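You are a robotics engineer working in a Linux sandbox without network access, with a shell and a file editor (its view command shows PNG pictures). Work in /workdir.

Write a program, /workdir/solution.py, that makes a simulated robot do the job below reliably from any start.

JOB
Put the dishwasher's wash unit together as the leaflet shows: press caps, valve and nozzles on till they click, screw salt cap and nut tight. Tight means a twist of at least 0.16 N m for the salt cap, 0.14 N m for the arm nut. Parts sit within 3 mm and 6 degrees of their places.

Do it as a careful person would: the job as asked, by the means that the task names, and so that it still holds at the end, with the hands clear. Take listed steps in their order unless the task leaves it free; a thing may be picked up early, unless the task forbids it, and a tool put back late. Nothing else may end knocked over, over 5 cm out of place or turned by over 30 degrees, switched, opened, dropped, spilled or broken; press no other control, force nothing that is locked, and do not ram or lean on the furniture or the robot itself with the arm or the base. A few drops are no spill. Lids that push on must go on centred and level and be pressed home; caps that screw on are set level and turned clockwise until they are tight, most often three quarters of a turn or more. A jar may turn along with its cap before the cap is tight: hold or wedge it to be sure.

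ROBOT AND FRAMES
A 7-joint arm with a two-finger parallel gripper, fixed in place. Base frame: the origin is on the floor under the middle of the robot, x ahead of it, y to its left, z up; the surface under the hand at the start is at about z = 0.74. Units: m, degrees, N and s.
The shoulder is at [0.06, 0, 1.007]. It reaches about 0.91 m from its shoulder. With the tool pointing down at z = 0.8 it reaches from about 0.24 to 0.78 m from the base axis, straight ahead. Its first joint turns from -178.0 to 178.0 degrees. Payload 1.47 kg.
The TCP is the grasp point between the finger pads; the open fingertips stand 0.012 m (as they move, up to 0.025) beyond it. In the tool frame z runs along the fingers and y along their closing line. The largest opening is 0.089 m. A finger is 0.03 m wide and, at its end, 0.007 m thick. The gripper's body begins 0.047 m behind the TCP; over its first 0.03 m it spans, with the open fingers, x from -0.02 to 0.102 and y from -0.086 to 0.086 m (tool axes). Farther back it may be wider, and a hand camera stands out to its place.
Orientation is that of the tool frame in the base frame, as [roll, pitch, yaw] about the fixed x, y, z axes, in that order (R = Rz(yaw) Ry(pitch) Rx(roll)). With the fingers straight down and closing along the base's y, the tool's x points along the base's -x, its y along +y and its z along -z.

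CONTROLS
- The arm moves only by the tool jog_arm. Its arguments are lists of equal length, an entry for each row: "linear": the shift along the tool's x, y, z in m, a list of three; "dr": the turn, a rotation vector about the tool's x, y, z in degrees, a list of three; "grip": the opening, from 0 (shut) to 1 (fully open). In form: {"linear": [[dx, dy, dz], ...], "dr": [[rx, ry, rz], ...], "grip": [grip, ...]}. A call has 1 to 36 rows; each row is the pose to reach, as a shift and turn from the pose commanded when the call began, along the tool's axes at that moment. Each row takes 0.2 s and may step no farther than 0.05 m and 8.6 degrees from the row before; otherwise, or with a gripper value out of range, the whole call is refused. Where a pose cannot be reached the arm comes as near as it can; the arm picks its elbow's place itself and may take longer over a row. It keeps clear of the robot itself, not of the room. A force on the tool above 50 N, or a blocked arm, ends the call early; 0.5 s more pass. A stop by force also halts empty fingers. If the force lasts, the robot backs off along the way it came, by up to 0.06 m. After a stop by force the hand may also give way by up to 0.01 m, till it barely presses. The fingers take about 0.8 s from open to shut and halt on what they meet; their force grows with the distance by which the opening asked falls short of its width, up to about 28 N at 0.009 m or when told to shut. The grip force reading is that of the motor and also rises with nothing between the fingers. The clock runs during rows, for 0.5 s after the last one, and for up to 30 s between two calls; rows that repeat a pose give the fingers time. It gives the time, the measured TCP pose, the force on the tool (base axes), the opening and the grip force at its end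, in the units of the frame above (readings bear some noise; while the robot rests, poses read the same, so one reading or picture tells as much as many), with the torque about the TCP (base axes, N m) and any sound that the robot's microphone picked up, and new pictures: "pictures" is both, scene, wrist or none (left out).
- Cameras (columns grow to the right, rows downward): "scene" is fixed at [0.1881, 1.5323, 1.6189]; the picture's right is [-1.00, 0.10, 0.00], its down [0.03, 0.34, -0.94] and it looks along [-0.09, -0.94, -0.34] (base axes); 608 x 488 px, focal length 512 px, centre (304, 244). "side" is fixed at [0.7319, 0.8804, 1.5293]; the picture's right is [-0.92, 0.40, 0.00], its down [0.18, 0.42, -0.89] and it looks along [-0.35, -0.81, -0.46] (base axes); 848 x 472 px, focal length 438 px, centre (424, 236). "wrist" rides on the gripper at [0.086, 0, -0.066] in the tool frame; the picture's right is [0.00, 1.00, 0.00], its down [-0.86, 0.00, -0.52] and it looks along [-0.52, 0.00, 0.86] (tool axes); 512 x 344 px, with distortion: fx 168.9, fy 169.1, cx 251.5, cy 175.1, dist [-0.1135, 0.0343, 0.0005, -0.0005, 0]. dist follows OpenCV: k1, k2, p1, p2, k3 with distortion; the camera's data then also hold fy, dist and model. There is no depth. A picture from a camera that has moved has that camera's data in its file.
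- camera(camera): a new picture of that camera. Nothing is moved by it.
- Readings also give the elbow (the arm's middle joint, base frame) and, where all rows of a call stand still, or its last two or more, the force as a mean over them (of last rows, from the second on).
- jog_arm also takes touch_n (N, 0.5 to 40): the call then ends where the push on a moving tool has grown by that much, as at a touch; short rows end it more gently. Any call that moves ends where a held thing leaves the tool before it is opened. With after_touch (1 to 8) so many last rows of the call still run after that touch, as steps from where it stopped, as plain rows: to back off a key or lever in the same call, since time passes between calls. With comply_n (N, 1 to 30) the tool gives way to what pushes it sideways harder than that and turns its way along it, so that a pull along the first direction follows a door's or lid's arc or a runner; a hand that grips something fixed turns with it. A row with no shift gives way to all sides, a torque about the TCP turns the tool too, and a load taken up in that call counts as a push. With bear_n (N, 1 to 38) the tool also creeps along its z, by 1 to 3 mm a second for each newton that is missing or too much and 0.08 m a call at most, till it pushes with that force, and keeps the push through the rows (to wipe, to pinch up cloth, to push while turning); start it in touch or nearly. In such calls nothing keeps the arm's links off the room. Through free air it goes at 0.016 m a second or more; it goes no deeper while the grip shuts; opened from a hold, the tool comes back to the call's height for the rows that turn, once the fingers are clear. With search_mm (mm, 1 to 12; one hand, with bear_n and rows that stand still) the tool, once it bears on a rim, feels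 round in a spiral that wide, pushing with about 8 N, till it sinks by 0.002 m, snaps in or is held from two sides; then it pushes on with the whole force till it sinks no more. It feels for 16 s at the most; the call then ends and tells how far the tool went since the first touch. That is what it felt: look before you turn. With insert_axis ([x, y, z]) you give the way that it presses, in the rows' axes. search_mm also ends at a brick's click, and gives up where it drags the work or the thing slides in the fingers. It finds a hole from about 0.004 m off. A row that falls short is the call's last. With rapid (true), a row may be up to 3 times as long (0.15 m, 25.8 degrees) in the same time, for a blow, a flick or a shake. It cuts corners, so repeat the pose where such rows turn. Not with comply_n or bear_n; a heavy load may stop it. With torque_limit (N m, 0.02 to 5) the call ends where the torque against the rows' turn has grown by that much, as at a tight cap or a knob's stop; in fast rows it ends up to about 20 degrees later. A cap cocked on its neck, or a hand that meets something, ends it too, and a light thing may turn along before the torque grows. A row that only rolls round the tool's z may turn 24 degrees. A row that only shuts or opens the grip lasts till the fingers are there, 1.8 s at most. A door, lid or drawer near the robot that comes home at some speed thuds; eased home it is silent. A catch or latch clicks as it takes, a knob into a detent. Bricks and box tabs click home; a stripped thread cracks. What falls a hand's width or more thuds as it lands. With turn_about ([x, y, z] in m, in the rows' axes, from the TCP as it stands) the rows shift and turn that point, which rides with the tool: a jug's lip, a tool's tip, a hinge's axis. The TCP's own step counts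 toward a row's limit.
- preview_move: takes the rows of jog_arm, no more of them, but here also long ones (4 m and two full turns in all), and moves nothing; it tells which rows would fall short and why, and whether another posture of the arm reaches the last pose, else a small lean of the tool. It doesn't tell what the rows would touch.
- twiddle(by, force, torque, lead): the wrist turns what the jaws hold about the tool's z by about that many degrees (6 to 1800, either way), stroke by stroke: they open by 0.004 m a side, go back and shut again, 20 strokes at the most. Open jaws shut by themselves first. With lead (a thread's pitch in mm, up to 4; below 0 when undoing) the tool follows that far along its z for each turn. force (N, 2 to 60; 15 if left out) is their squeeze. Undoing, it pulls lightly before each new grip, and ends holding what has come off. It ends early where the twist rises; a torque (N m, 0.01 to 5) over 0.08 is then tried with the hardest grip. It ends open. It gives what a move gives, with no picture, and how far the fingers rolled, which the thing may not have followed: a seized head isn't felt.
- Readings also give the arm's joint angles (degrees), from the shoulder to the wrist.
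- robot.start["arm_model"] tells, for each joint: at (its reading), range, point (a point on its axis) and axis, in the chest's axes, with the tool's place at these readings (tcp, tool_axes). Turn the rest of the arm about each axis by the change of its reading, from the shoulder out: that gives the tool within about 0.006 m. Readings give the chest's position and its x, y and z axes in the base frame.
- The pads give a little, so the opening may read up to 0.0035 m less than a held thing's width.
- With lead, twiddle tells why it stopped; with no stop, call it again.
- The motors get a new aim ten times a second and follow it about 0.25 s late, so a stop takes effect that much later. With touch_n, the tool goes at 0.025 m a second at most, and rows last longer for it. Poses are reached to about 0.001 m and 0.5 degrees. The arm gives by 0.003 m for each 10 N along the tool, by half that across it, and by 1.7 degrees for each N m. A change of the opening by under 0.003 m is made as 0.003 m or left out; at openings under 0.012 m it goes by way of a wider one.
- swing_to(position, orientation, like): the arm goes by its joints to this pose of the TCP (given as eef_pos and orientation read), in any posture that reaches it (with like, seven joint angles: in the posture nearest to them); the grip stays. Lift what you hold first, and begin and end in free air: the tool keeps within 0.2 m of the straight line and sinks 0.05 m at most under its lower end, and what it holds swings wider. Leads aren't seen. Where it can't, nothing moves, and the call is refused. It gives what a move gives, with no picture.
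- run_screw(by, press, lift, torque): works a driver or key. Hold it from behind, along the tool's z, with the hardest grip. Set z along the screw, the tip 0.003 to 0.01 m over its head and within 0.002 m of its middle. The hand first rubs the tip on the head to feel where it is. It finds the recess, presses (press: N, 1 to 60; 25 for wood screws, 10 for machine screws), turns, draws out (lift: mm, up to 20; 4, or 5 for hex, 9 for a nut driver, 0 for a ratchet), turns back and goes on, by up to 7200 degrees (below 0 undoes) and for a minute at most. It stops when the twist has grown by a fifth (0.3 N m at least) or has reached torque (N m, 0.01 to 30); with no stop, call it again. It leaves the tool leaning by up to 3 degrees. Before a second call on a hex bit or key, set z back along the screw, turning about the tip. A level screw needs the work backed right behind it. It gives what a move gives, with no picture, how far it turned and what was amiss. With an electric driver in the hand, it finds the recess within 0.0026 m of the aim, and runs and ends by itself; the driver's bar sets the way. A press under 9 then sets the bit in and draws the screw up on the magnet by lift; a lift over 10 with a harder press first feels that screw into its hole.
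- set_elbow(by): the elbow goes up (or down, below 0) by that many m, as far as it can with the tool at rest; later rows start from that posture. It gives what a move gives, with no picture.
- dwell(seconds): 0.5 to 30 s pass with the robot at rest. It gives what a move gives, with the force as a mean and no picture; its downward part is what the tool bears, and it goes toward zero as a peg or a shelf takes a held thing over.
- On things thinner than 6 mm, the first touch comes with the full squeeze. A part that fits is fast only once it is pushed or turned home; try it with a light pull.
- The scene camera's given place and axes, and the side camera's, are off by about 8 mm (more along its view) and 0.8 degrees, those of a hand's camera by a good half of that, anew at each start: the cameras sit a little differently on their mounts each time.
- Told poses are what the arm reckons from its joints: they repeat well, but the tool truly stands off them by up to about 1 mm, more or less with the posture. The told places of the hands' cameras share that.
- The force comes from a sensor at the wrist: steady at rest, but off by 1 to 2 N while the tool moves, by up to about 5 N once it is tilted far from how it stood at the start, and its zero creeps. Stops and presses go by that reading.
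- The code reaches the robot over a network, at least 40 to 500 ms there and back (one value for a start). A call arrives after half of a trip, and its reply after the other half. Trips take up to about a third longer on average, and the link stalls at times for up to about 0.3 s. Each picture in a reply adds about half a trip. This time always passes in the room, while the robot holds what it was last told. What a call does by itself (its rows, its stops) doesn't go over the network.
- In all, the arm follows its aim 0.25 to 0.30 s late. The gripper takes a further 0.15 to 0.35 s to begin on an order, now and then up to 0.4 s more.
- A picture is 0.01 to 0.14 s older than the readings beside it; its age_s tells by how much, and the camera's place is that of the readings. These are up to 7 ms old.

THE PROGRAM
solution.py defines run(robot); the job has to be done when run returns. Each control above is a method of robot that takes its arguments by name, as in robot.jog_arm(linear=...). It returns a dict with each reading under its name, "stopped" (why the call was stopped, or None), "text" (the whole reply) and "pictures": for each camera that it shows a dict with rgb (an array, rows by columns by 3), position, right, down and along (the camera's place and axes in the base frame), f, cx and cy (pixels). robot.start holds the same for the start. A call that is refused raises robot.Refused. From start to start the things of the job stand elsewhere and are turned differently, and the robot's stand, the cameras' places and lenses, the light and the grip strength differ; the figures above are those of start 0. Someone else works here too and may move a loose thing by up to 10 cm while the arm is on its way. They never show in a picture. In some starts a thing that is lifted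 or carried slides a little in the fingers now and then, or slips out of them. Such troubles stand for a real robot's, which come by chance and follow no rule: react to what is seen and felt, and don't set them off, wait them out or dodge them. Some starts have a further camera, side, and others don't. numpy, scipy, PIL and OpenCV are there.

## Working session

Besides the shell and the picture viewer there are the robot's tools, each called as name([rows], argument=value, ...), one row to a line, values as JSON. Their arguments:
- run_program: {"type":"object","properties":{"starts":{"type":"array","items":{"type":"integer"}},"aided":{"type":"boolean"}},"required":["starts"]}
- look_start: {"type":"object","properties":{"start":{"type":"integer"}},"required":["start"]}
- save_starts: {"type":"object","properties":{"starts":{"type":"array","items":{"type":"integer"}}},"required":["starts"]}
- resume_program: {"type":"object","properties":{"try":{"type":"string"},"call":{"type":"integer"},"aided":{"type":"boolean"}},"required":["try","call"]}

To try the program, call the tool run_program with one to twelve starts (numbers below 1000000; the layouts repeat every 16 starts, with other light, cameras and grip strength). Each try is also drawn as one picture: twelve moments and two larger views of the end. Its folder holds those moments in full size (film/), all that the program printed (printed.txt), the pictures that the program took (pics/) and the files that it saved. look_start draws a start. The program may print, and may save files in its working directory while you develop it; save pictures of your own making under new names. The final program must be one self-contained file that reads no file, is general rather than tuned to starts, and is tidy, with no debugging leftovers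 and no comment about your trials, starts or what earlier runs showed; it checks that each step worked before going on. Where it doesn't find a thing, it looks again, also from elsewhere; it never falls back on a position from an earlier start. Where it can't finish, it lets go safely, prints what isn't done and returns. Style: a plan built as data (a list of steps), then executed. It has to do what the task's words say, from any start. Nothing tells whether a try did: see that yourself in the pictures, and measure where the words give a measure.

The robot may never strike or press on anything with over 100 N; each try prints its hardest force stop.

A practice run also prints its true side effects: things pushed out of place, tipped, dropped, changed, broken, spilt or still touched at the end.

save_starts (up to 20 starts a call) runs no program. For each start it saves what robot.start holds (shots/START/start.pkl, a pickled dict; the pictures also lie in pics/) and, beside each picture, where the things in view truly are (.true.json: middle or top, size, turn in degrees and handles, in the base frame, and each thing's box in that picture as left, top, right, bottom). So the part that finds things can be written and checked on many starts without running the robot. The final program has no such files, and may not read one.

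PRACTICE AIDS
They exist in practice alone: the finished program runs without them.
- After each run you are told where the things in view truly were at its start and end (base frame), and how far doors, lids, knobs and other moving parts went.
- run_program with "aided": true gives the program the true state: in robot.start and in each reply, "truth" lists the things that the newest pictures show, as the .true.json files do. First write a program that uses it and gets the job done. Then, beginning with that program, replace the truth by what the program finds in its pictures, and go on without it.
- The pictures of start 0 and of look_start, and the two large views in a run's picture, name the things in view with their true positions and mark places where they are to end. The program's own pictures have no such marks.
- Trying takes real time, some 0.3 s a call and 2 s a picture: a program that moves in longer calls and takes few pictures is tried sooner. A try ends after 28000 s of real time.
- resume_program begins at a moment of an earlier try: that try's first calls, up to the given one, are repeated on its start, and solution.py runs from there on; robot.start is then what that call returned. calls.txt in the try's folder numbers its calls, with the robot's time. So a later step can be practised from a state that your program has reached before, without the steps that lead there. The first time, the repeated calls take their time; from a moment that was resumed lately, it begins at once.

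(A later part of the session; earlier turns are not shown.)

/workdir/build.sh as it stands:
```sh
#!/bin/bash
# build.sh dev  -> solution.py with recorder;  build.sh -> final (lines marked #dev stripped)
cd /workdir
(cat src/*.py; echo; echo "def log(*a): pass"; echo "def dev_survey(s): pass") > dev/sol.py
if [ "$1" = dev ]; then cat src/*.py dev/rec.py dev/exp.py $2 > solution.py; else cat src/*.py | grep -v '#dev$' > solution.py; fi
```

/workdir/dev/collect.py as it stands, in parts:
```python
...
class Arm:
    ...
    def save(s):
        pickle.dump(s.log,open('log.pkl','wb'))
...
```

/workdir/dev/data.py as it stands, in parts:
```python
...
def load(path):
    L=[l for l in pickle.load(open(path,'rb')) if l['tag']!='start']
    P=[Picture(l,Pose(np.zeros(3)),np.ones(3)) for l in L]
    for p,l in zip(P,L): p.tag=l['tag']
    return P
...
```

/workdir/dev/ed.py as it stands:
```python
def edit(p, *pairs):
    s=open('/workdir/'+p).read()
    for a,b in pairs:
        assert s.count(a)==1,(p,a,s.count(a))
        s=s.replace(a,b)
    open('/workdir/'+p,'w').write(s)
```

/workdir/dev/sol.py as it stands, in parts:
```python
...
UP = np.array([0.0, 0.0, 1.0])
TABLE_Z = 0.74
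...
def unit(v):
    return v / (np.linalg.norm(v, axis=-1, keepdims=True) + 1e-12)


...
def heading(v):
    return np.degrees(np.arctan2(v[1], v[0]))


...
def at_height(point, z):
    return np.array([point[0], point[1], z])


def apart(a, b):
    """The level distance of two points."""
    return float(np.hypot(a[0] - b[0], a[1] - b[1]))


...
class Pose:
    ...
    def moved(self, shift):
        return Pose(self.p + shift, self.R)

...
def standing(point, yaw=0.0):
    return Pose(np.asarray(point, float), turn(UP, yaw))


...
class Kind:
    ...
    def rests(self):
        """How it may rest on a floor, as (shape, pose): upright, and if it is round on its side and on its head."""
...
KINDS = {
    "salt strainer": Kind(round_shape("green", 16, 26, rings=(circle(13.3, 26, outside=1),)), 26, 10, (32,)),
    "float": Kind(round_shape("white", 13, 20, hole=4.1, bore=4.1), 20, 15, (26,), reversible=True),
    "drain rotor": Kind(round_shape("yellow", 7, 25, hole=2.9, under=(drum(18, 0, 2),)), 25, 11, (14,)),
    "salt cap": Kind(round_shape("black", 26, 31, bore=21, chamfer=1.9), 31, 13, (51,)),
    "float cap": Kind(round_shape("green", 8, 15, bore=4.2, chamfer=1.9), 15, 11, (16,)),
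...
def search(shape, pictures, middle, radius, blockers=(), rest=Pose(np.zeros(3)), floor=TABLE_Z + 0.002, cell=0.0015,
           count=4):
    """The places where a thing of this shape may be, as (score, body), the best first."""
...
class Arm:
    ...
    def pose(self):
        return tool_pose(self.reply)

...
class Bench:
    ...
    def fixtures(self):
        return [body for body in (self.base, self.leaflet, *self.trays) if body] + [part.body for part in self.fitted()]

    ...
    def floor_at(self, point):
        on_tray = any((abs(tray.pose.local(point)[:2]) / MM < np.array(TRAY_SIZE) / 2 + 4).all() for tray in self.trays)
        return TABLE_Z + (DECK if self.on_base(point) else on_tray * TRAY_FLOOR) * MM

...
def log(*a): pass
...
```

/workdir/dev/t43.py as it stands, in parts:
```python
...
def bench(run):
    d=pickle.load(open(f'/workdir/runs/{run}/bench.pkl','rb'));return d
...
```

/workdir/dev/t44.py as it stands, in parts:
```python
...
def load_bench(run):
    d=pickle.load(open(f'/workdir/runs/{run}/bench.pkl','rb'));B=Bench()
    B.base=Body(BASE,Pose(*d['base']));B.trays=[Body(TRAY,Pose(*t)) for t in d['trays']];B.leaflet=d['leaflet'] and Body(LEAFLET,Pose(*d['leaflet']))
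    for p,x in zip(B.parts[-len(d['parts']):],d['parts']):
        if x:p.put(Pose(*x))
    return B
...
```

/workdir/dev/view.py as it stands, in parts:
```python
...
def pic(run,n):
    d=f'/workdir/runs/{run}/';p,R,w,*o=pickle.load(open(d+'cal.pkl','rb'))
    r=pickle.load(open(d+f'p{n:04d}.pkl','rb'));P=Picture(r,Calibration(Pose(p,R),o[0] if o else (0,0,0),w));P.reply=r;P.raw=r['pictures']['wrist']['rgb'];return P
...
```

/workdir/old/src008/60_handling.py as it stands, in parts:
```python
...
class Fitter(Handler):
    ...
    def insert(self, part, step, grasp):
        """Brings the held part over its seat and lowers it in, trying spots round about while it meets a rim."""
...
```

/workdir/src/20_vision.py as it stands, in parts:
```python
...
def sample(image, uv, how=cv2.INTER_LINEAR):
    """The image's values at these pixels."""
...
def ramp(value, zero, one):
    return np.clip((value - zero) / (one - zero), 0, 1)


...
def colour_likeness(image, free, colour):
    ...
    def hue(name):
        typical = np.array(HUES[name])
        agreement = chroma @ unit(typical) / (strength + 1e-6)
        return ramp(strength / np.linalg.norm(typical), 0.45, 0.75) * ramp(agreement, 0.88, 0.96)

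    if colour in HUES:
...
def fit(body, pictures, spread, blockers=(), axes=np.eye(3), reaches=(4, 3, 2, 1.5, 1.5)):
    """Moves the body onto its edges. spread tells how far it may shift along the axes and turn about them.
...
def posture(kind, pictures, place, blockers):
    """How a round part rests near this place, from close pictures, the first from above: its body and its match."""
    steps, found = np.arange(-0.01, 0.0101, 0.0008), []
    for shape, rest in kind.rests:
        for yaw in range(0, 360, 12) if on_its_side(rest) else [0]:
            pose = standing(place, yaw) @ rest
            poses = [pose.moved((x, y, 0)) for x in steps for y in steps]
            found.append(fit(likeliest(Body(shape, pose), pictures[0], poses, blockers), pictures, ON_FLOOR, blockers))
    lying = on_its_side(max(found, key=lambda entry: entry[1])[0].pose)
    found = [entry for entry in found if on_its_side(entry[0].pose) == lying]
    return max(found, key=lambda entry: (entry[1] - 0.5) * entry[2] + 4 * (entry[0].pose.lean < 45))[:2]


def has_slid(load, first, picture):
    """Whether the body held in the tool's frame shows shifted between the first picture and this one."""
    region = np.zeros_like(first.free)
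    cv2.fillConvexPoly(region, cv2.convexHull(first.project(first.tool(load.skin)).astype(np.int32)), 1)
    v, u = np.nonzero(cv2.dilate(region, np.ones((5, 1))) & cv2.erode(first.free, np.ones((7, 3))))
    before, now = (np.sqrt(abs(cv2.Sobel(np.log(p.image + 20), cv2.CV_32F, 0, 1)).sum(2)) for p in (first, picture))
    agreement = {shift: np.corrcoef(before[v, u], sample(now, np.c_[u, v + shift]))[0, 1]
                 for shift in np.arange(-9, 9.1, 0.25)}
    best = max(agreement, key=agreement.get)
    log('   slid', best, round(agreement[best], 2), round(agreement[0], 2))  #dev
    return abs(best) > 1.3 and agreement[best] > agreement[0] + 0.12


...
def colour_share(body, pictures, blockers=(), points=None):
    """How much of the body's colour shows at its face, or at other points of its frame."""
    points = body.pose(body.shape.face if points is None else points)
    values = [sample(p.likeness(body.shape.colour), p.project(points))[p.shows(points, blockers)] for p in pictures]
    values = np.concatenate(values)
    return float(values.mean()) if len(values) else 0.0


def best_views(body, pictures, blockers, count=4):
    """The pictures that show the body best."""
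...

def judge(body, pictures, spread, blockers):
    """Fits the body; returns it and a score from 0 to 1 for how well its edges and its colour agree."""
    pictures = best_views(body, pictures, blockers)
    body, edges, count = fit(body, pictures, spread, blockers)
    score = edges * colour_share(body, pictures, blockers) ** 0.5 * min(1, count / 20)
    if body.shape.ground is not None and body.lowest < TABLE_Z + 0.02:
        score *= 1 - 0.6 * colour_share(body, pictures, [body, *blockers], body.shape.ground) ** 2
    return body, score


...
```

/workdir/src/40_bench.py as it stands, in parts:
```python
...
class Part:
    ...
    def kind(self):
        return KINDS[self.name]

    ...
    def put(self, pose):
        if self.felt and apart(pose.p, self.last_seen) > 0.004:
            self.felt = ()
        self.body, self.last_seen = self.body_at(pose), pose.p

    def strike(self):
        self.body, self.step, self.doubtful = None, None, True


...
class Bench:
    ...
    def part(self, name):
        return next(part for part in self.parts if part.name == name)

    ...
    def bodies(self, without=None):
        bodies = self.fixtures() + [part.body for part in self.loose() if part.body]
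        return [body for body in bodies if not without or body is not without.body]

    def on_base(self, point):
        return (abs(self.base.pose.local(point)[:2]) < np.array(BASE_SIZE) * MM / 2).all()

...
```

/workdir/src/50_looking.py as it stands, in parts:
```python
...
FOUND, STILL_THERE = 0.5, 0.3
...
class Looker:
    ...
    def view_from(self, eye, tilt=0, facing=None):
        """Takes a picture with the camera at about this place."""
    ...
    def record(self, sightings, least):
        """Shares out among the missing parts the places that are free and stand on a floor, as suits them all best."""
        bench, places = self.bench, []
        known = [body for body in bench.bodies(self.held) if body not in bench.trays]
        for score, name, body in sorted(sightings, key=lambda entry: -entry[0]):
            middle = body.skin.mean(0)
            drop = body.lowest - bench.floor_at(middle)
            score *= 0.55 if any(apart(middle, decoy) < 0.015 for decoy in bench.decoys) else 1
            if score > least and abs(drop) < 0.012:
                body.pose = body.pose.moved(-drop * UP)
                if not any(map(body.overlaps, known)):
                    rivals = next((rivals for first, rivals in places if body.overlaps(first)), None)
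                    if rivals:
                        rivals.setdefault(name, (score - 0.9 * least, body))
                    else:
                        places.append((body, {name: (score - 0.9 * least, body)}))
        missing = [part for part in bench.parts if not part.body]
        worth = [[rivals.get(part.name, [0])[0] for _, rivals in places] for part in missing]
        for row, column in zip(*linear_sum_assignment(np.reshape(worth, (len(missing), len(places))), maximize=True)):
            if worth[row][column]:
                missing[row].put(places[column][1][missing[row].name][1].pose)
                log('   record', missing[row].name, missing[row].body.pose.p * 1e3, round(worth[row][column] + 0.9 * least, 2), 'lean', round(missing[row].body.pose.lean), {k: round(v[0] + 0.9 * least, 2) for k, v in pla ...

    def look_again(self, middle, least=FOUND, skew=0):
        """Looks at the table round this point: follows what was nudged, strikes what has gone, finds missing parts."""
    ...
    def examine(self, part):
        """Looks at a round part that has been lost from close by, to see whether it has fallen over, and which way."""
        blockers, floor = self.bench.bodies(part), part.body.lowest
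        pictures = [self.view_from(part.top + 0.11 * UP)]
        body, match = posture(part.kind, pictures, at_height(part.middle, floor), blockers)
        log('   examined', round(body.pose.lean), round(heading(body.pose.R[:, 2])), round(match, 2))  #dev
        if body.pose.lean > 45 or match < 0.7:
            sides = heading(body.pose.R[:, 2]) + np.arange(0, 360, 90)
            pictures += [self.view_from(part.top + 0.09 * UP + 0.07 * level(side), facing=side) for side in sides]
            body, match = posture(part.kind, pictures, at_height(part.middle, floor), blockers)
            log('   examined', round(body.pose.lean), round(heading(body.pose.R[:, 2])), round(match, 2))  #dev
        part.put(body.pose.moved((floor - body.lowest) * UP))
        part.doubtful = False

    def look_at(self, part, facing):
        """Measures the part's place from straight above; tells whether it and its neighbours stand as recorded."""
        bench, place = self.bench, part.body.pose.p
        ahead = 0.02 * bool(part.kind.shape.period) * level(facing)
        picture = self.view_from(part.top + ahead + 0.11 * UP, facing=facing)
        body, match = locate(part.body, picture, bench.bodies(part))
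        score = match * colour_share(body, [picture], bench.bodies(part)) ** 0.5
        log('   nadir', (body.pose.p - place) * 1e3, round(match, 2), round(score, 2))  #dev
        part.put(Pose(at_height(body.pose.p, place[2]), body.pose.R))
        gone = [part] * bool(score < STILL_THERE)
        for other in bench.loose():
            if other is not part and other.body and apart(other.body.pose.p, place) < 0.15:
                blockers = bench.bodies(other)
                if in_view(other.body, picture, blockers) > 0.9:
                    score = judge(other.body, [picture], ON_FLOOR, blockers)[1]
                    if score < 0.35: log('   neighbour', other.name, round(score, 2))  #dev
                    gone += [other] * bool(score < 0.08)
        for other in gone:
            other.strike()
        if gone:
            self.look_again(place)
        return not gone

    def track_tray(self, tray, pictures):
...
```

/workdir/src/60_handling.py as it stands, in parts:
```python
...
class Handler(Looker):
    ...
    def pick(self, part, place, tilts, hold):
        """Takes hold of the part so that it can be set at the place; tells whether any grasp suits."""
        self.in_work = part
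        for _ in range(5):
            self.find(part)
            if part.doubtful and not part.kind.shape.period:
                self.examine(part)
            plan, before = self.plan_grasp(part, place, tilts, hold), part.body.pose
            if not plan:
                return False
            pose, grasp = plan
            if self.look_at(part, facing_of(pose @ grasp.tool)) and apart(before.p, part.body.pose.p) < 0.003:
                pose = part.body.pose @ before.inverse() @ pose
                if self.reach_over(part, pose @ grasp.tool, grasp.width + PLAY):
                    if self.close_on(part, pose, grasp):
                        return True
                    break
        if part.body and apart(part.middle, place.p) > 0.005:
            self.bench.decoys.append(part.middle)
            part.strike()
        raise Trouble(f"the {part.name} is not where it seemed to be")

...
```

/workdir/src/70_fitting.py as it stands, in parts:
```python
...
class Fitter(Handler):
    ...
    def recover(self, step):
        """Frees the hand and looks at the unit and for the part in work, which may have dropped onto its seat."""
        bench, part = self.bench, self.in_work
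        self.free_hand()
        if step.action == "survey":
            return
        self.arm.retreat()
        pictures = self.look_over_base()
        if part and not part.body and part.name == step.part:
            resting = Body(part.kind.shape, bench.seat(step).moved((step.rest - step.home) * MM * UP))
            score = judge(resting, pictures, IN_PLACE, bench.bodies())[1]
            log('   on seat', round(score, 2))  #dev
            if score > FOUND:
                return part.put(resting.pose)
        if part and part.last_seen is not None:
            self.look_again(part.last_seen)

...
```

```bash
cd /workdir && sed -n 835,897p runs/016_start57/log.txt | cut -c1-330
```

```text
  #585 picture
   examined 90 164 0.81
  #586 t1093 jog_arm 20  p[92.5, 638.6, 813.1] F[0.3, -0.6, 1.0] Tz-0.01 w9.9/0 j3,7 26,-115
  #587 picture
  #588 t1095 jog_arm 6  p[143.1, 545.0, 812.2] F[0.4, -0.3, 0.9] Tz-0.01 w9.9/0 j3,7 28,-116
  #589 picture
  #590 t1101 jog_arm 24  p[88.5, 496.1, 812.9] F[0.0, -0.4, 1.3] Tz-0.01 w9.9/0 j3,7 6,49
  #591 picture
  #592 t1104 jog_arm 14  p[156.6, 569.4, 812.7] F[0.0, -0.1, 0.6] Tz-0.01 w9.9/0 j3,7 16,-38
  #593 picture
   examined 90 165 0.56
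  #594 t1110 jog_arm 8  p[179.5, 544.9, 832.2] F[0.2, -0.4, 1.1] Tz-0.01 w9.9/0 j3,7 22,-78
  #595 picture
   nadir [-0.22 -0.32  0.74] 0.76 0.76
  #596 t1112 jog_arm 6  p[91.6, 570.0, 834.4] F[0.0, -0.1, 1.1] Tz-0.01 w53.2/0 j3,7 20,-58
  #597 t1114 jog_arm 5 {'touch_n': 6} p[91.2, 570.5, 820.8] F[0.3, 0.2, 1.2] Tz-0.02 w53.2/0 j3,7 19,-57
  #598 picture
   hover [ 0.87 -0.08  0.52] 0.48
  #599 t1117 jog_arm 10 {'touch_n': 4} p[91.5, 570.3, 784.2] F[0.1, 0.0, 1.5] Tz-0.01 w53.2/0 j3,7 18,-55
  #600 t1119 jog_arm 1  p[91.5, 570.3, 784.3] F[0.1, -0.1, 1.4] Tz-0.01 w44.4/27 j3,7 18,-55
   in hand [-23.26  -0.08  23.35] roll 77 tilt 12
  #601 picture
  #602 t1126 jog_arm 29  p[106.0, 591.7, 839.5] F[1.6, 1.8, 2.5] Tz-0.26 w44.4/26 j3,7 -1,134
  #603 t1129 jog_arm 27 {'touch_n': 3} p[106.0, 591.7, 790.9] F[1.9, 1.0, 3.2] Tz-0.21 w44.4/28 j3,7 -1,137 stopped in row 12: the force on the tool changed by as much as was asked; the commanded pose now lies on the row's line, as far along as the tool got
  #604 t1130 jog_arm 5  p[106.1, 591.9, 836.1] F[1.5, 1.9, 2.5] Tz-0.27 w44.4/28 j3,7 -1,134
  #605 t1134 jog_arm 15  p[175.6, 456.8, 897.9] F[1.0, 0.2, 1.1] Tz0.04 w44.4/28 j3,7 -9,1
  #606 picture
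  #607 t1136 jog_arm 7  p[191.2, 605.8, 898.6] F[0.8, 0.1, 1.1] Tz0.03 w44.4/27 j3,7 -9,-4
  #608 picture
  #609 t1138 jog_arm 7  p[46.9, 619.5, 899.5] F[1.0, 0.1, 1.1] Tz0.04 w44.4/28 j3,7 -2,-2
  #610 picture
  #611 t1141 jog_arm 7  p[34.0, 470.3, 898.5] F[0.8, 0.0, 1.0] Tz0.02 w44.4/28 j3,7 0,0
  #612 picture
  #613 t1146 jog_arm 21  p[106.2, 591.9, 839.6] F[1.4, 1.5, 2.4] Tz-0.21 w44.4/28 j3,7 9,136
  #614 t1149 jog_arm 27 {'touch_n': 3} p[105.9, 592.3, 790.9] F[1.5, 1.6, 2.7] Tz-0.24 w44.4/27 j3,7 8,139 stopped in row 12: the force on the tool changed by as much as was asked; the commanded pose now lies on the row's line, as far along as the tool got
  #615 t1151 jog_arm 5  p[105.3, 591.7, 836.0] F[2.1, 1.6, 2.3] Tz-0.23 w44.4/28 j3,7 9,136
  #616 t1154 jog_arm 15  p[175.0, 457.4, 898.7] F[0.7, 0.7, 0.9] Tz0.01 w44.4/27 j3,7 1,1
  #617 picture
  #618 t1157 jog_arm 7  p[191.5, 605.9, 898.8] F[1.1, 0.3, 0.8] Tz0.04 w44.4/28 j3,7 3,2
  #619 picture
  #620 t1159 jog_arm 7  p[46.0, 619.5, 898.6] F[0.9, 0.1, 0.9] Tz0.03 w44.4/28 j3,7 7,3
  #621 picture
  #622 t1161 jog_arm 7  p[34.2, 470.1, 898.3] F[1.3, 0.3, 1.0] Tz0.05 w44.4/27 j3,7 10,-2
  #623 picture
  #624 t1166 jog_arm 21  p[106.9, 591.8, 840.1] F[1.7, 1.6, 2.2] Tz-0.23 w44.4/27 j3,7 19,137
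  #625 t1169 jog_arm 27 {'touch_n': 3} p[105.9, 592.3, 791.1] F[1.5, 1.5, 2.8] Tz-0.20 w44.4/28 j3,7 18,140 stopped in row 12: the force on the tool changed by as much as was asked; the commanded pose now lies on the row's line, as far along as the tool got
  #626 t1171 jog_arm 5  p[105.9, 591.4, 835.9] F[2.0, 1.7, 2.3] Tz-0.25 w44.4/27 j3,7 18,137
  #627 t1174 jog_arm 15  p[175.8, 457.3, 898.5] F[1.2, 0.6, 1.2] Tz0.04 w44.4/28 j3,7 12,-3
  #628 picture
  #629 t1177 jog_arm 7  p[192.3, 605.9, 897.9] F[0.9, 0.2, 0.9] Tz0.03 w44.4/27 j3,7 12,6
  #630 picture
  #631 t1179 jog_arm 7  p[46.2, 619.7, 897.9] F[1.1, 0.4, 1.3] Tz0.04 w44.4/27 j3,7 18,8
  #632 picture
  #633 t1181 jog_arm 7  p[35.1, 470.5, 898.8] F[1.0, 0.2, 1.0] Tz0.04 w44.4/28 j3,7 24,-4
  #634 picture
   TROUBLE there is no room to put the coarse filter down 
  #635 t1186 jog_arm 21  p[105.4, 591.9, 840.2] F[1.8, 1.5, 2.3] Tz-0.22 w44.4/27 j3,7 31,138
  #636 t1189 jog_arm 27 {'touch_n': 3} p[105.6, 592.0, 791.2] F[1.6, 1.3, 3.4] Tz-0.25 w44.4/27 j3,7 30,141 stopped in row 12: the force on the tool changed by as much as was asked; the commanded pose now lies on the row's line, as far along as the tool got
  #637 t1191 jog_arm 5  p[105.8, 591.5, 835.6] F[1.6, 2.1, 2.4] Tz-0.30 w44.4/27 j3,7 31,139
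  #638 t1195 jog_arm 15  p[175.5, 456.7, 898.1] F[0.9, 0.4, 1.1] Tz0.04 w44.4/27 j3,7 30,-5
  #639 picture
  #640 t1197 jog_arm 7  p[191.7, 605.2, 898.7] F[0.9, 0.4, 1.1] Tz0.04 w44.4/28 j3,7 24,10
  #641 picture
```

```bash
cd /workdir && cat dev/view.py | head -50; python3 - <<'E'
import sys; sys.path.insert(0,'dev')
import pickle, numpy as np, cv2
from PIL import Image
ims=[]
for n in (585,589,595,598,601,606):
    r=pickle.load(open(f'runs/016_start57/p{n:04d}.pkl','rb'))
    im=r['pictures']['wrist']['rgb'][40:344,100:412]
    ims.append(cv2.resize(im,None,fx=1.6,fy=1.6,interpolation=cv2.INTER_CUBIC))
Image.fromarray(np.vstack([np.hstack(ims[:3]),np.hstack(ims[3:])])).save('pics/a.png')
E
```

```text
from data import *
import os
def pic(run,n):
    d=f'/workdir/runs/{run}/';p,R,w,*o=pickle.load(open(d+'cal.pkl','rb'))
    r=pickle.load(open(d+f'p{n:04d}.pkl','rb'));P=Picture(r,Calibration(Pose(p,R),o[0] if o else (0,0,0),w));P.reply=r;P.raw=r['pictures']['wrist']['rgb'];return P
def crop(P,at=None,half=48,k=5,bodies=(),label=''):
    u,v=P.project(P.tool([0,0,.025]) if at is None else at).round().astype(int)
    u=np.clip(u,half,512-half);v=np.clip(v,half,344-half)
    im=cv2.resize(P.raw[v-half:v+half,u-half:u+half,::-1],None,fx=k,fy=k,interpolation=cv2.INTER_CUBIC)
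    for b in bodies:
        for a,c in P.outline(b)[1]: cv2.circle(im,(int(round((a-u+half+.5)*k-.5)),int(round((c-v+half+.5)*k-.5))),1,(255,0,255),-1)
    cv2.putText(im,str(label),(3,14),0,.5,(0,255,255),1);return im
def sheet(ims,cols,name='a'):
    ims=list(ims);ims+=[ims[0]*0]*(-len(ims)%cols)
    cv2.imwrite(f'/workdir/pics/{name}.png',np.vstack([np.hstack(ims[i:i+cols]) for i in range(0,len(ims),cols)]))
if __name__=='__main__':
    run=sys.argv[1];ns=[int(x) for x in sys.argv[3:]]
    if sys.argv[2]=='full': sheet([cv2.putText(pic(run,n).raw[:300,:,::-1].copy(),str(n),(3,14),0,.5,(0,255,255),1) for n in ns],min(3,len(ns)))
    else: sheet([crop(pic(run,n),half=int(sys.argv[2]),k=max(2,160//int(sys.argv[2])),label=n) for n in ns],min(4,len(ns)))
```

View /workdir/pics/a.png

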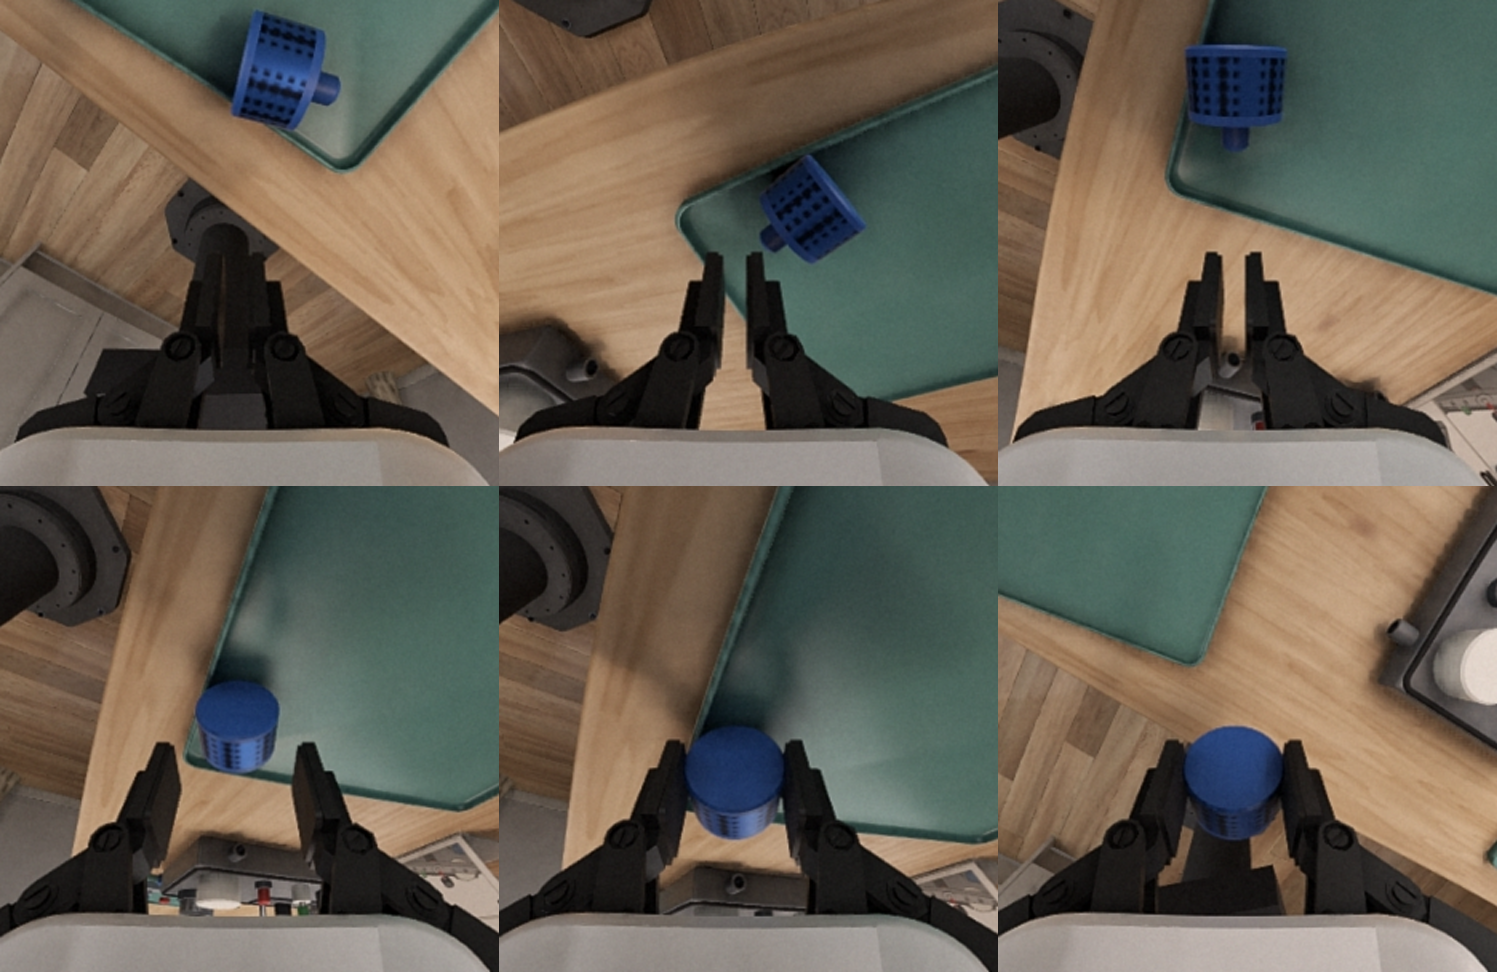

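```bash
cd /workdir && cat dev/ed.py dev/t44.py | head -60; python3 - <<'E'
import sys; sys.path.insert(0,'dev')
from ed import edit
edit('src/20_vision.py',
('''    """How a round part rests near this place, from close pictures, the first from above: its body and its match."""
''','''    """How a round part rests with its face about this place, from close pictures, the first from above.

    Returns its body and the share of matching edges."""
'''),
('''            pose = standing(place, yaw) @ rest
''','''            pose = standing(place, yaw) @ rest.moved(-at_height(rest(shape.face).mean(0), 0))
'''),
('''def judge(body, pictures, spread, blockers):
    """Fits the body; returns it and a score from 0 to 1 for how well its edges and its colour agree."""
    pictures = best_views(body, pictures, blockers)
    body, edges, count = fit(body, pictures, spread, blockers)
    score = edges * colour_share(body, pictures, blockers) ** 0.5 * min(1, count / 20)
''','''def agreement(body, pictures, blockers, edges):
    """A score from 0 to 1 from the share of matching edges and the colour; black may show grey where it glares."""
    glare = 0.2 * ramp(edges, 0.7, 0.9) * (body.shape.colour == "black")
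    return edges * max(colour_share(body, pictures, blockers), glare) ** 0.5


def judge(body, pictures, spread, blockers):
    """Fits the body; returns it and a score from 0 to 1 for how well its edges and its colour agree."""
    pictures = best_views(body, pictures, blockers)
    body, edges, count = fit(body, pictures, spread, blockers)
    score = agreement(body, pictures, blockers, edges) * min(1, count / 20)
'''),
('''        agreement = chroma @ unit(typical) / (strength + 1e-6)
        return ramp(strength / np.linalg.norm(typical), 0.45, 0.75) * ramp(agreement, 0.88, 0.96)
''','''        cosine = chroma @ unit(typical) / (strength + 1e-6)
        return ramp(strength / np.linalg.norm(typical), 0.45, 0.75) * ramp(cosine, 0.88, 0.96)
'''),
('''    agreement = {shift: np.corrcoef(before[v, u], sample(now, np.c_[u, v + shift]))[0, 1]
                 for shift in np.arange(-9, 9.1, 0.25)}
    best = max(agreement, key=agreement.get)
    log('   slid', best, round(agreement[best], 2), round(agreement[0], 2))  #dev
    return abs(best) > 1.3 and agreement[best] > agreement[0] + 0.12
''','''    alike = {shift: np.corrcoef(before[v, u], sample(now, np.c_[u, v + shift]))[0, 1]
             for shift in np.arange(-9, 9.1, 0.25)}
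    best = max(alike, key=alike.get)
    log('   slid', best, round(alike[best], 2), round(alike[0], 2))  #dev
    return abs(best) > 1.3 and alike[best] > alike[0] + 0.12
'''))
edit('src/50_looking.py',
('''        """Looks at a round part that has been lost from close by, to see whether it has fallen over, and which way."""
        blockers, floor = self.bench.bodies(part), part.body.lowest
        pictures = [self.view_from(part.top + 0.11 * UP)]
        body, match = posture(part.kind, pictures, at_height(part.middle, floor), blockers)
''','''        """Looks closely at a round part that has been lost, to see how it rests; tells whether it is there at all."""
        blockers = self.bench.bodies(part)
        place = at_height(part.body.pose(part.body.shape.face).mean(0), part.body.lowest)
        pictures = [self.view_from(part.top + 0.11 * UP)]
        body, match = posture(part.kind, pictures, place, blockers)
'''),
('''            body, match = posture(part.kind, pictures, at_height(part.middle, floor), blockers)
''','''            body, match = posture(part.kind, pictures, place, blockers)
'''),
('''        part.put(body.pose.moved((floor - body.lowest) * UP))
        part.doubtful = False
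''','''        if match < 0.42:
            self.bench.disown(part)
            return False
        part.put(body.pose.moved((place[2] - body.lowest) * UP))
        part.doubtful = False
        return True
'''),
('''        score = match * colour_share(body, [picture], bench.bodies(part)) ** 0.5
''','''        score = agreement(body, [picture], bench.bodies(part), match)
'''),
('''        for other in gone:
            other.strike()
        if gone:
            self.look_again(place)
        return not gone
''','''        places = {other: other.body.pose.p for other in gone}
        for other in gone:
            other.strike()
        if gone:
            self.look_again(place)
        back = all(other.body and apart(other.body.pose.p, places[other]) < 0.003 for other in gone)
        return back and part.body and part not in gone
'''))
edit('src/40_bench.py',
('''    def on_base(self, point):
''','''    def disown(self, part):
        """Strikes the part from the record and distrusts the place where it seemed to be."""
        self.decoys.append(part.middle)
        part.strike()

    def on_base(self, point):
'''))
edit('src/60_handling.py',
('''            if part.doubtful and not part.kind.shape.period:
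                self.examine(part)
''','''            if part.doubtful and not part.kind.shape.period and not self.examine(part):
                continue
'''),
('''            self.bench.decoys.append(part.middle)
            part.strike()
''','''            self.bench.disown(part)
'''))
edit('src/70_fitting.py',
('''            if score > FOUND:
                return part.put(resting.pose)
''','''            if score > FOUND:
                part.doubtful = False
                return part.put(resting.pose)
'''))
E
./build.sh dev; grep -h 'examined' runs/01[56]*/log.txt | wc -l
```

```text
def edit(p, *pairs):
    s=open('/workdir/'+p).read()
    for a,b in pairs:
        assert s.count(a)==1,(p,a,s.count(a))
        s=s.replace(a,b)
    open('/workdir/'+p,'w').write(s)
from view import *
import glob,time
def load_bench(run):
    d=pickle.load(open(f'/workdir/runs/{run}/bench.pkl','rb'));B=Bench()
    B.base=Body(BASE,Pose(*d['base']));B.trays=[Body(TRAY,Pose(*t)) for t in d['trays']];B.leaflet=d['leaflet'] and Body(LEAFLET,Pose(*d['leaflet']))
    for p,x in zip(B.parts[-len(d['parts']):],d['parts']):
        if x:p.put(Pose(*x))
    return B
def groups(run,after=40):
    ns=[n for n in sorted(int(f[-8:-4]) for f in glob.glob(f'/workdir/runs/{run}/p0*.pkl')) if n>after];out=[];cur=[]
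    for n in ns:
        r=pickle.load(open(f'/workdir/runs/{run}/p{n:04d}.pkl','rb'));z=r['pictures']['wrist']['position'][2]
        cur=cur+[n] if z>.975 and 15<180-tool_pose(r).lean else []
        if len(cur)==4: out.append(cur);cur=[]
    return out
if __name__=='__main__':
  for run in ('015_start40','015_start42','015_start43','015_start44','015_start79'):
    B=load_bench(run)
    for g in groups(run)[:9]:
        ps=[pic(run,n) for n in g];mid=np.mean([p.camera.p for p in ps],0)
        for t in B.trays:
            if apart(t.pose.p,mid)<.3:
                t0=time.time();b,sc=refit(t,ps,[B.base])
                print(run,g[0],'d',round(apart(t.pose.p,mid),2),(b.pose.p-t.pose.p)*1e3,round(wrap(b.pose.yaw-t.pose.yaw),2),round(sc,2),round(time.time()-t0,1))
208
```

```bash
cd /workdir && cat > dev/t47.py <<'E'
from t44 import *
import re
for run in sorted(glob.glob('/workdir/runs/016_*')):
    name=run.split('/')[-1]; L=open(run+'/log.txt').read().split('\n'); B=load_bench(name)
    last={};pics=[];i=0;step=None
    for i,l in enumerate(L):
        if l.startswith('====='): step=re.search(r'the (.*?) [\(N]',l)[1]
        m=re.match(r'\s+#(\d+) picture',l)
        if m: pics.append(int(m[1]))
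        m=re.match(r'\s+record (.*?) \[(.*?)\] ([\d.]+) lean (\d+)',l)
        if m: last[m[1]]=(np.array(m[2].split(),float)/1e3,float(m[3]),int(m[4]),pics[-4:])
        m=re.match(r'\s+examined (\d+) (-?\d+) ([\d.]+)',l)
        if m and re.match(r'\s+examined',L[i-9] if i>9 else ''):
            ps=[pic(name,n) for n in pics[-5:]]
            cand=min(last,key=lambda k:apart(last[k][0],ps[0].camera.p))
            if sys.argv[1:] and cand not in sys.argv[1:]: continue
            p,sc,lean,four=last[cand];kind=KINDS[cand]
            shape,rest=kind.rests[min(round(lean/90),len(kind.rests)-1)]
            floor=B.floor_at(p)
            f=search(shape,[pic(name,n) for n in four],p,.08,B.fixtures(),rest,floor if floor>.76 else TABLE_Z+.002,count=3)
            f=[x for x in f if apart(x[1].pose.p,p)<.035]
            if not f: print(name,pics[-5],cand,'no start');continue
            b=f[0][1];place=at_height(b.pose(b.shape.face).mean(0),floor)
            body,match=posture(kind,ps,place,B.fixtures())
            print(name,pics[-5],cand,'old',m[1],m[2],m[3],'new',round(body.pose.lean),round(heading(body.pose.R[:,2])),round(match,2),flush=True)
E
cd dev && timeout 560 python3 t47.py
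```

```text
016_start48 75 feed tower old 90 -87 0.87 new 90 -87 0.87
016_start49 73 feed tower old 90 52 0.33 new 90 52 0.33
016_start49 136 feed tower old 90 60 0.28 new 90 131 0.29
016_start49 172 feed tower old 90 45 0.38 new 90 45 0.38
016_start49 208 feed tower old 90 45 0.39 new 90 45 0.39
016_start49 244 feed tower old 90 45 0.36 new 90 45 0.36
016_start49 280 feed tower old 90 -135 0.36 new 90 -135 0.34
016_start49 352 feed tower old 90 143 0.33 new 90 -37 0.33
016_start49 423 feed tower old 90 134 0.31 new 90 -46 0.31
016_start49 459 feed tower old 90 -135 0.34 new 90 45 0.33
016_start49 495 feed tower old 90 146 0.31 new 90 -34 0.3
016_start49 531 feed tower old 90 45 0.36 new 90 46 0.35
016_start49 567 feed tower old 90 134 0.35 new 90 -45 0.35
016_start49 623 feed tower old 90 -135 0.35 new 90 -135 0.32
016_start49 643 feed tower old 90 145 0.47 new 90 145 0.43
016_start50 86 bearing ring old 90 -154 0.92 new 90 -154 0.91
016_start50 118 bearing ring old 90 111 0.91 new 90 111 0.91
016_start50 176 bearing ring old 90 20 0.83 new 90 20 0.82
016_start50 271 arm nut old 180 -155 0.83 new 180 -136 0.83
016_start50 303 arm nut old 90 -46 0.37 new 90 135 0.39
016_start50 331 arm nut old 90 107 0.78 new 90 107 0.79
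016_start50 536 blue nozzle old 90 -70 0.85 new 90 -70 0.86
016_start50 566 salt cap old 90 78 0.83 new 0 -56 0.83
016_start50 610 blue nozzle old 90 -69 0.86 new 90 -69 0.86
016_start51 287 blue nozzle old 90 97 0.83 new 90 96 0.82
016_start51 460 orange nozzle old 90 -32 0.78 new 90 -32 0.79
016_start52 71 feed tower old 90 133 0.86 new 90 -47 0.86
016_start56 192 float cap old 90 88 0.88 new 90 89 0.88
016_start57 254 float cap old 180 -112 0.9 new 180 -117 0.9
016_start57 286 float cap old 90 86 0.85 new 90 86 0.84
016_start57 375 drain cover old 180 -148 0.89 new 180 -147 0.89
016_start57 407 drain cover old 90 111 0.81 new 90 111 0.81
016_start57 585 coarse filter old 90 165 0.56 new 90 -16 0.77
016_start59 123 salt strainer old 180 172 0.54 new 180 150 0.53
016_start59 155 salt strainer old 180 -121 0.85 new 180 -108 0.85
016_start59 187 salt strainer old 90 105 0.72 new 90 105 0.72
016_start59 219 salt strainer old 90 -77 0.86 new 90 -76 0.86
016_start59 414 salt cap old 90 -48 0.32 new 90 -48 0.32
016_start59 501 salt cap old 90 49 0.27 new 90 -132 0.24
016_start59 593 salt cap old 90 48 0.28 new 90 48 0.31
016_start59 645 salt cap old 90 -132 0.22 new 90 -132 0.23
016_start59 697 salt cap old 90 145 0.26 new 90 -35 0.28
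016_start59 765 salt cap old 90 133 0.3 new 90 48 0.3
016_start59 817 salt cap old 90 47 0.29 new 90 -133 0.27
016_start60 226 float cap old 90 -15 0.67 new 90 -15 0.69
016_start60 258 float cap old 90 -116 0.36 new 90 -116 0.36
016_start60 278 float cap old 90 -123 0.86 new 90 -122 0.87
016_start60 310 float cap old 90 64 0.91 new 90 64 0.9
016_start60 455 check valve old 90 -36 0.79 new 90 -36 0.8
016_start60 487 check valve old 90 -16 0.76 new 90 -16 0.76
016_start61 161 salt cap old 90 71 0.75 new 90 71 0.77
016_start61 217 salt cap old 90 132 0.22 new 90 132 0.22
016_start61 269 salt cap old 90 48 0.26 new 90 48 0.29
016_start61 321 salt cap old 90 49 0.27 new 90 48 0.26
016_start61 373 salt cap old 90 48 0.28 new 90 48 0.28
016_start61 425 salt cap old 90 48 0.29 new 90 48 0.29
016_start61 497 salt cap old 90 49 0.28 new 90 -132 0.24
016_start61 549 salt cap old 90 47 0.3 new 90 48 0.3
016_start61 601 salt cap old 90 48 0.27 new 90 48 0.26
016_start61 653 salt cap old 90 48 0.3 new 90 48 0.29
016_start61 705 salt cap old 90 48 0.28 new 90 48 0.27
016_start61 777 salt cap old 90 48 0.26 new 90 144 0.25
```

```bash
cd /workdir; ls runs | tr '\n' ' '
```

```text
003_start96 004_start96 005_start96 006_start0 006_start1 006_start13 006_start6 006_start7 006_start9 007_start96 008_start10 008_start11 008_start12 008_start14 008_start15 008_start16 008_start2 008_start3 008_start4 008_start5 008_start8 008_start9 009_start0 009_start1 009_start10 009_start12 009_start15 009_start2 009_start3 009_start4 009_start5 009_start6 009_start7 009_start9 010_start10 010_start12 010_start15 010_start2 010_start4 010_start7 011_start17 011_start18 011_start19 011_start20 011_start21 011_start22 011_start23 011_start24 011_start29 011_start30 011_start31 011_start32 012_start10 012_start11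 012_start12 012_start14 012_start15 012_start2 012_start31 012_start8 014_start15 014_start17 014_start18 014_start20 014_start22 014_start23 014_start25 014_start26 014_start29 014_start31 014_start47 014_start63 015_start34 015_start35 015_start36 015_start37 015_start38 015_start39 015_start40 015_start41 015_start42 015_start43 015_start44 015_start79 016_start48 016_start49 016_start50 016_start51 016_start52 016_start56 016_start57 016_start58 016_start59 016_start60 016_start61 016_start62 
```

```bash
cd /workdir && python3 - <<'E'
import sys; sys.path.insert(0,'dev')
from ed import edit
edit('src/50_looking.py',
('''            score *= 0.55 if any(apart(middle, decoy) < 0.015 for decoy in bench.decoys) else 1
''','''            score /= (1 + sum(apart(middle, decoy) < 0.015 for decoy in bench.decoys)) ** 0.75
'''),
('match < 0.42','match < 0.45'))
E
./build.sh dev; grep -n 'trial lift\|stuck' runs/*/log.txt | cut -c1-200 | head -20; cat shots/15/pics/*scene.true.json | head -c 3000
```

```text
runs/015_start79/log.txt:586:   trial lift [-0.19 -0.18 -2.24]
runs/015_start79/log.txt:589:   TROUBLE a blue nozzle is stuck fast on its tray's rim 
{"time_s": 0.0, "things": [{"name": "wash unit base", "centre": [0.402, 0.34, 0.8], "size": [0.28, 0.21, 0.119], "yaw": -159.0, "tilt": 0, "foot_top_z": [0.74, 0.859], "box": [146, 302, 263, 360]}, {"name": "fine filter", "centre": [0.043, 0.514, 0.76], "size": [0.053, 0.053, 0.032], "yaw": -33.0, "tilt": 0, "foot_top_z": [0.744, 0.776], "box": [291, 387, 314, 413]}, {"name": "coarse filter", "centre": [0.114, 0.468, 0.767], "size": [0.045, 0.045, 0.046], "yaw": -33.0, "tilt": 0, "foot_top_z": [0.744, 0.79], "box": [273, 370, 293, 393]}, {"name": "sump sieve", "centre": [0.173, 0.668, 0.755], "size": [0.1, 0.048, 0.022],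 "yaw": -33.0, "tilt": 0, "foot_top_z": [0.744, 0.766], "box": [198, 416, 239, 451]}, {"name": "drain rotor", "centre": [0.091, 0.596, 0.756], "size": [0.036, 0.036, 0.025], "yaw": -33.0, "tilt": 0, "foot_top_z": [0.744, 0.769], "box": [259, 412, 276, 428]}, {"name": "float", "centre": [0.217, 0.502, 0.754], "size": [0.026, 0.026, 0.02], "yaw": -33.0, "tilt": 0, "foot_top_z": [0.744, 0.764], "box": [232, 376, 244, 389]}, {"name": "salt strainer", "centre": [0.783, 0.174, 0.753], "size": [0.032, 0.032, 0.026], "yaw": 36.0, "tilt": 0, "foot_top_z": [0.74, 0.766], "box": [129, 282, 140, 293]}, {"name": "feed tower", "centre": [0.654, 0.18, 0.765], "size": [0.03, 0.03, 0.042], "yaw": 48.0, "tilt": 0, "foot_top_z": [0.744, 0.786], "box": [161, 284, 172, 299]}, {"name": "bearing ring", "centre": [0.675, 0.06, 0.749], "size": [0.026, 0.026, 0.01], "yaw": -45.0, "tilt": 0, "foot_top_z": [0.744, 0.754], "box": [179, 277, 187, 283]}, {"name": "bare spray arm", "centre": [0.552, 0.149, 0.755], "size": [0.24, 0.036, 0.023], "yaw": 45.0, "tilt": 0, "foot_top_z": [0.744, 0.767], "box": [161, 286, 238, 307]}, {"name": "drain cover", "centre": [0.158, 0.553, 0.759], "size": [0.056, 0.056, 0.031], "yaw": -33.0, "tilt": 0, "foot_top_z": [0.744, 0.775], "box": [237, 386, 262, 412]}, {"name": "check valve", "centre": [0.178, 0.438, 0.757], "size": [0.016, 0.016, 0.026], "yaw": -33.0, "tilt": 0, "foot_top_z": [0.744, 0.77], "box": [261, 365, 268, 377]}, {"name": "float cap", "centre": [0.257, 0.577, 0.751], "size": [0.016, 0.016, 0.015], "yaw": -33.0, "tilt": 0, "foot_top_z": [0.744, 0.759], "box": [203, 393, 211, 402]}, {"name": "salt cap", "centre": [0.711, 0.109, 0.759], "size": [0.052, 0.052, 0.031], "yaw": -21.0, "tilt": 0, "foot_top_z": [0.744, 0.775], "box": [156, 274, 174, 289]}, {"name":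 "arm nut", "centre": [0.636, 0.014, 0.753], "size": [0.028, 0.028, 0.018], "yaw": -45.0, "tilt": 0, "foot_top_z": [0.744, 0.762], "box": [196, 271, 205, 279]}, {"name": "nozzle", "centre": [0.61, 0.051, 0.753], "size": [0.016, 0.016, 0.018], "yaw": -59.0, "tilt": 0, "foot_top_z": [0.744, 0.762], "box": [199, 278, 204, 284]}]}
```

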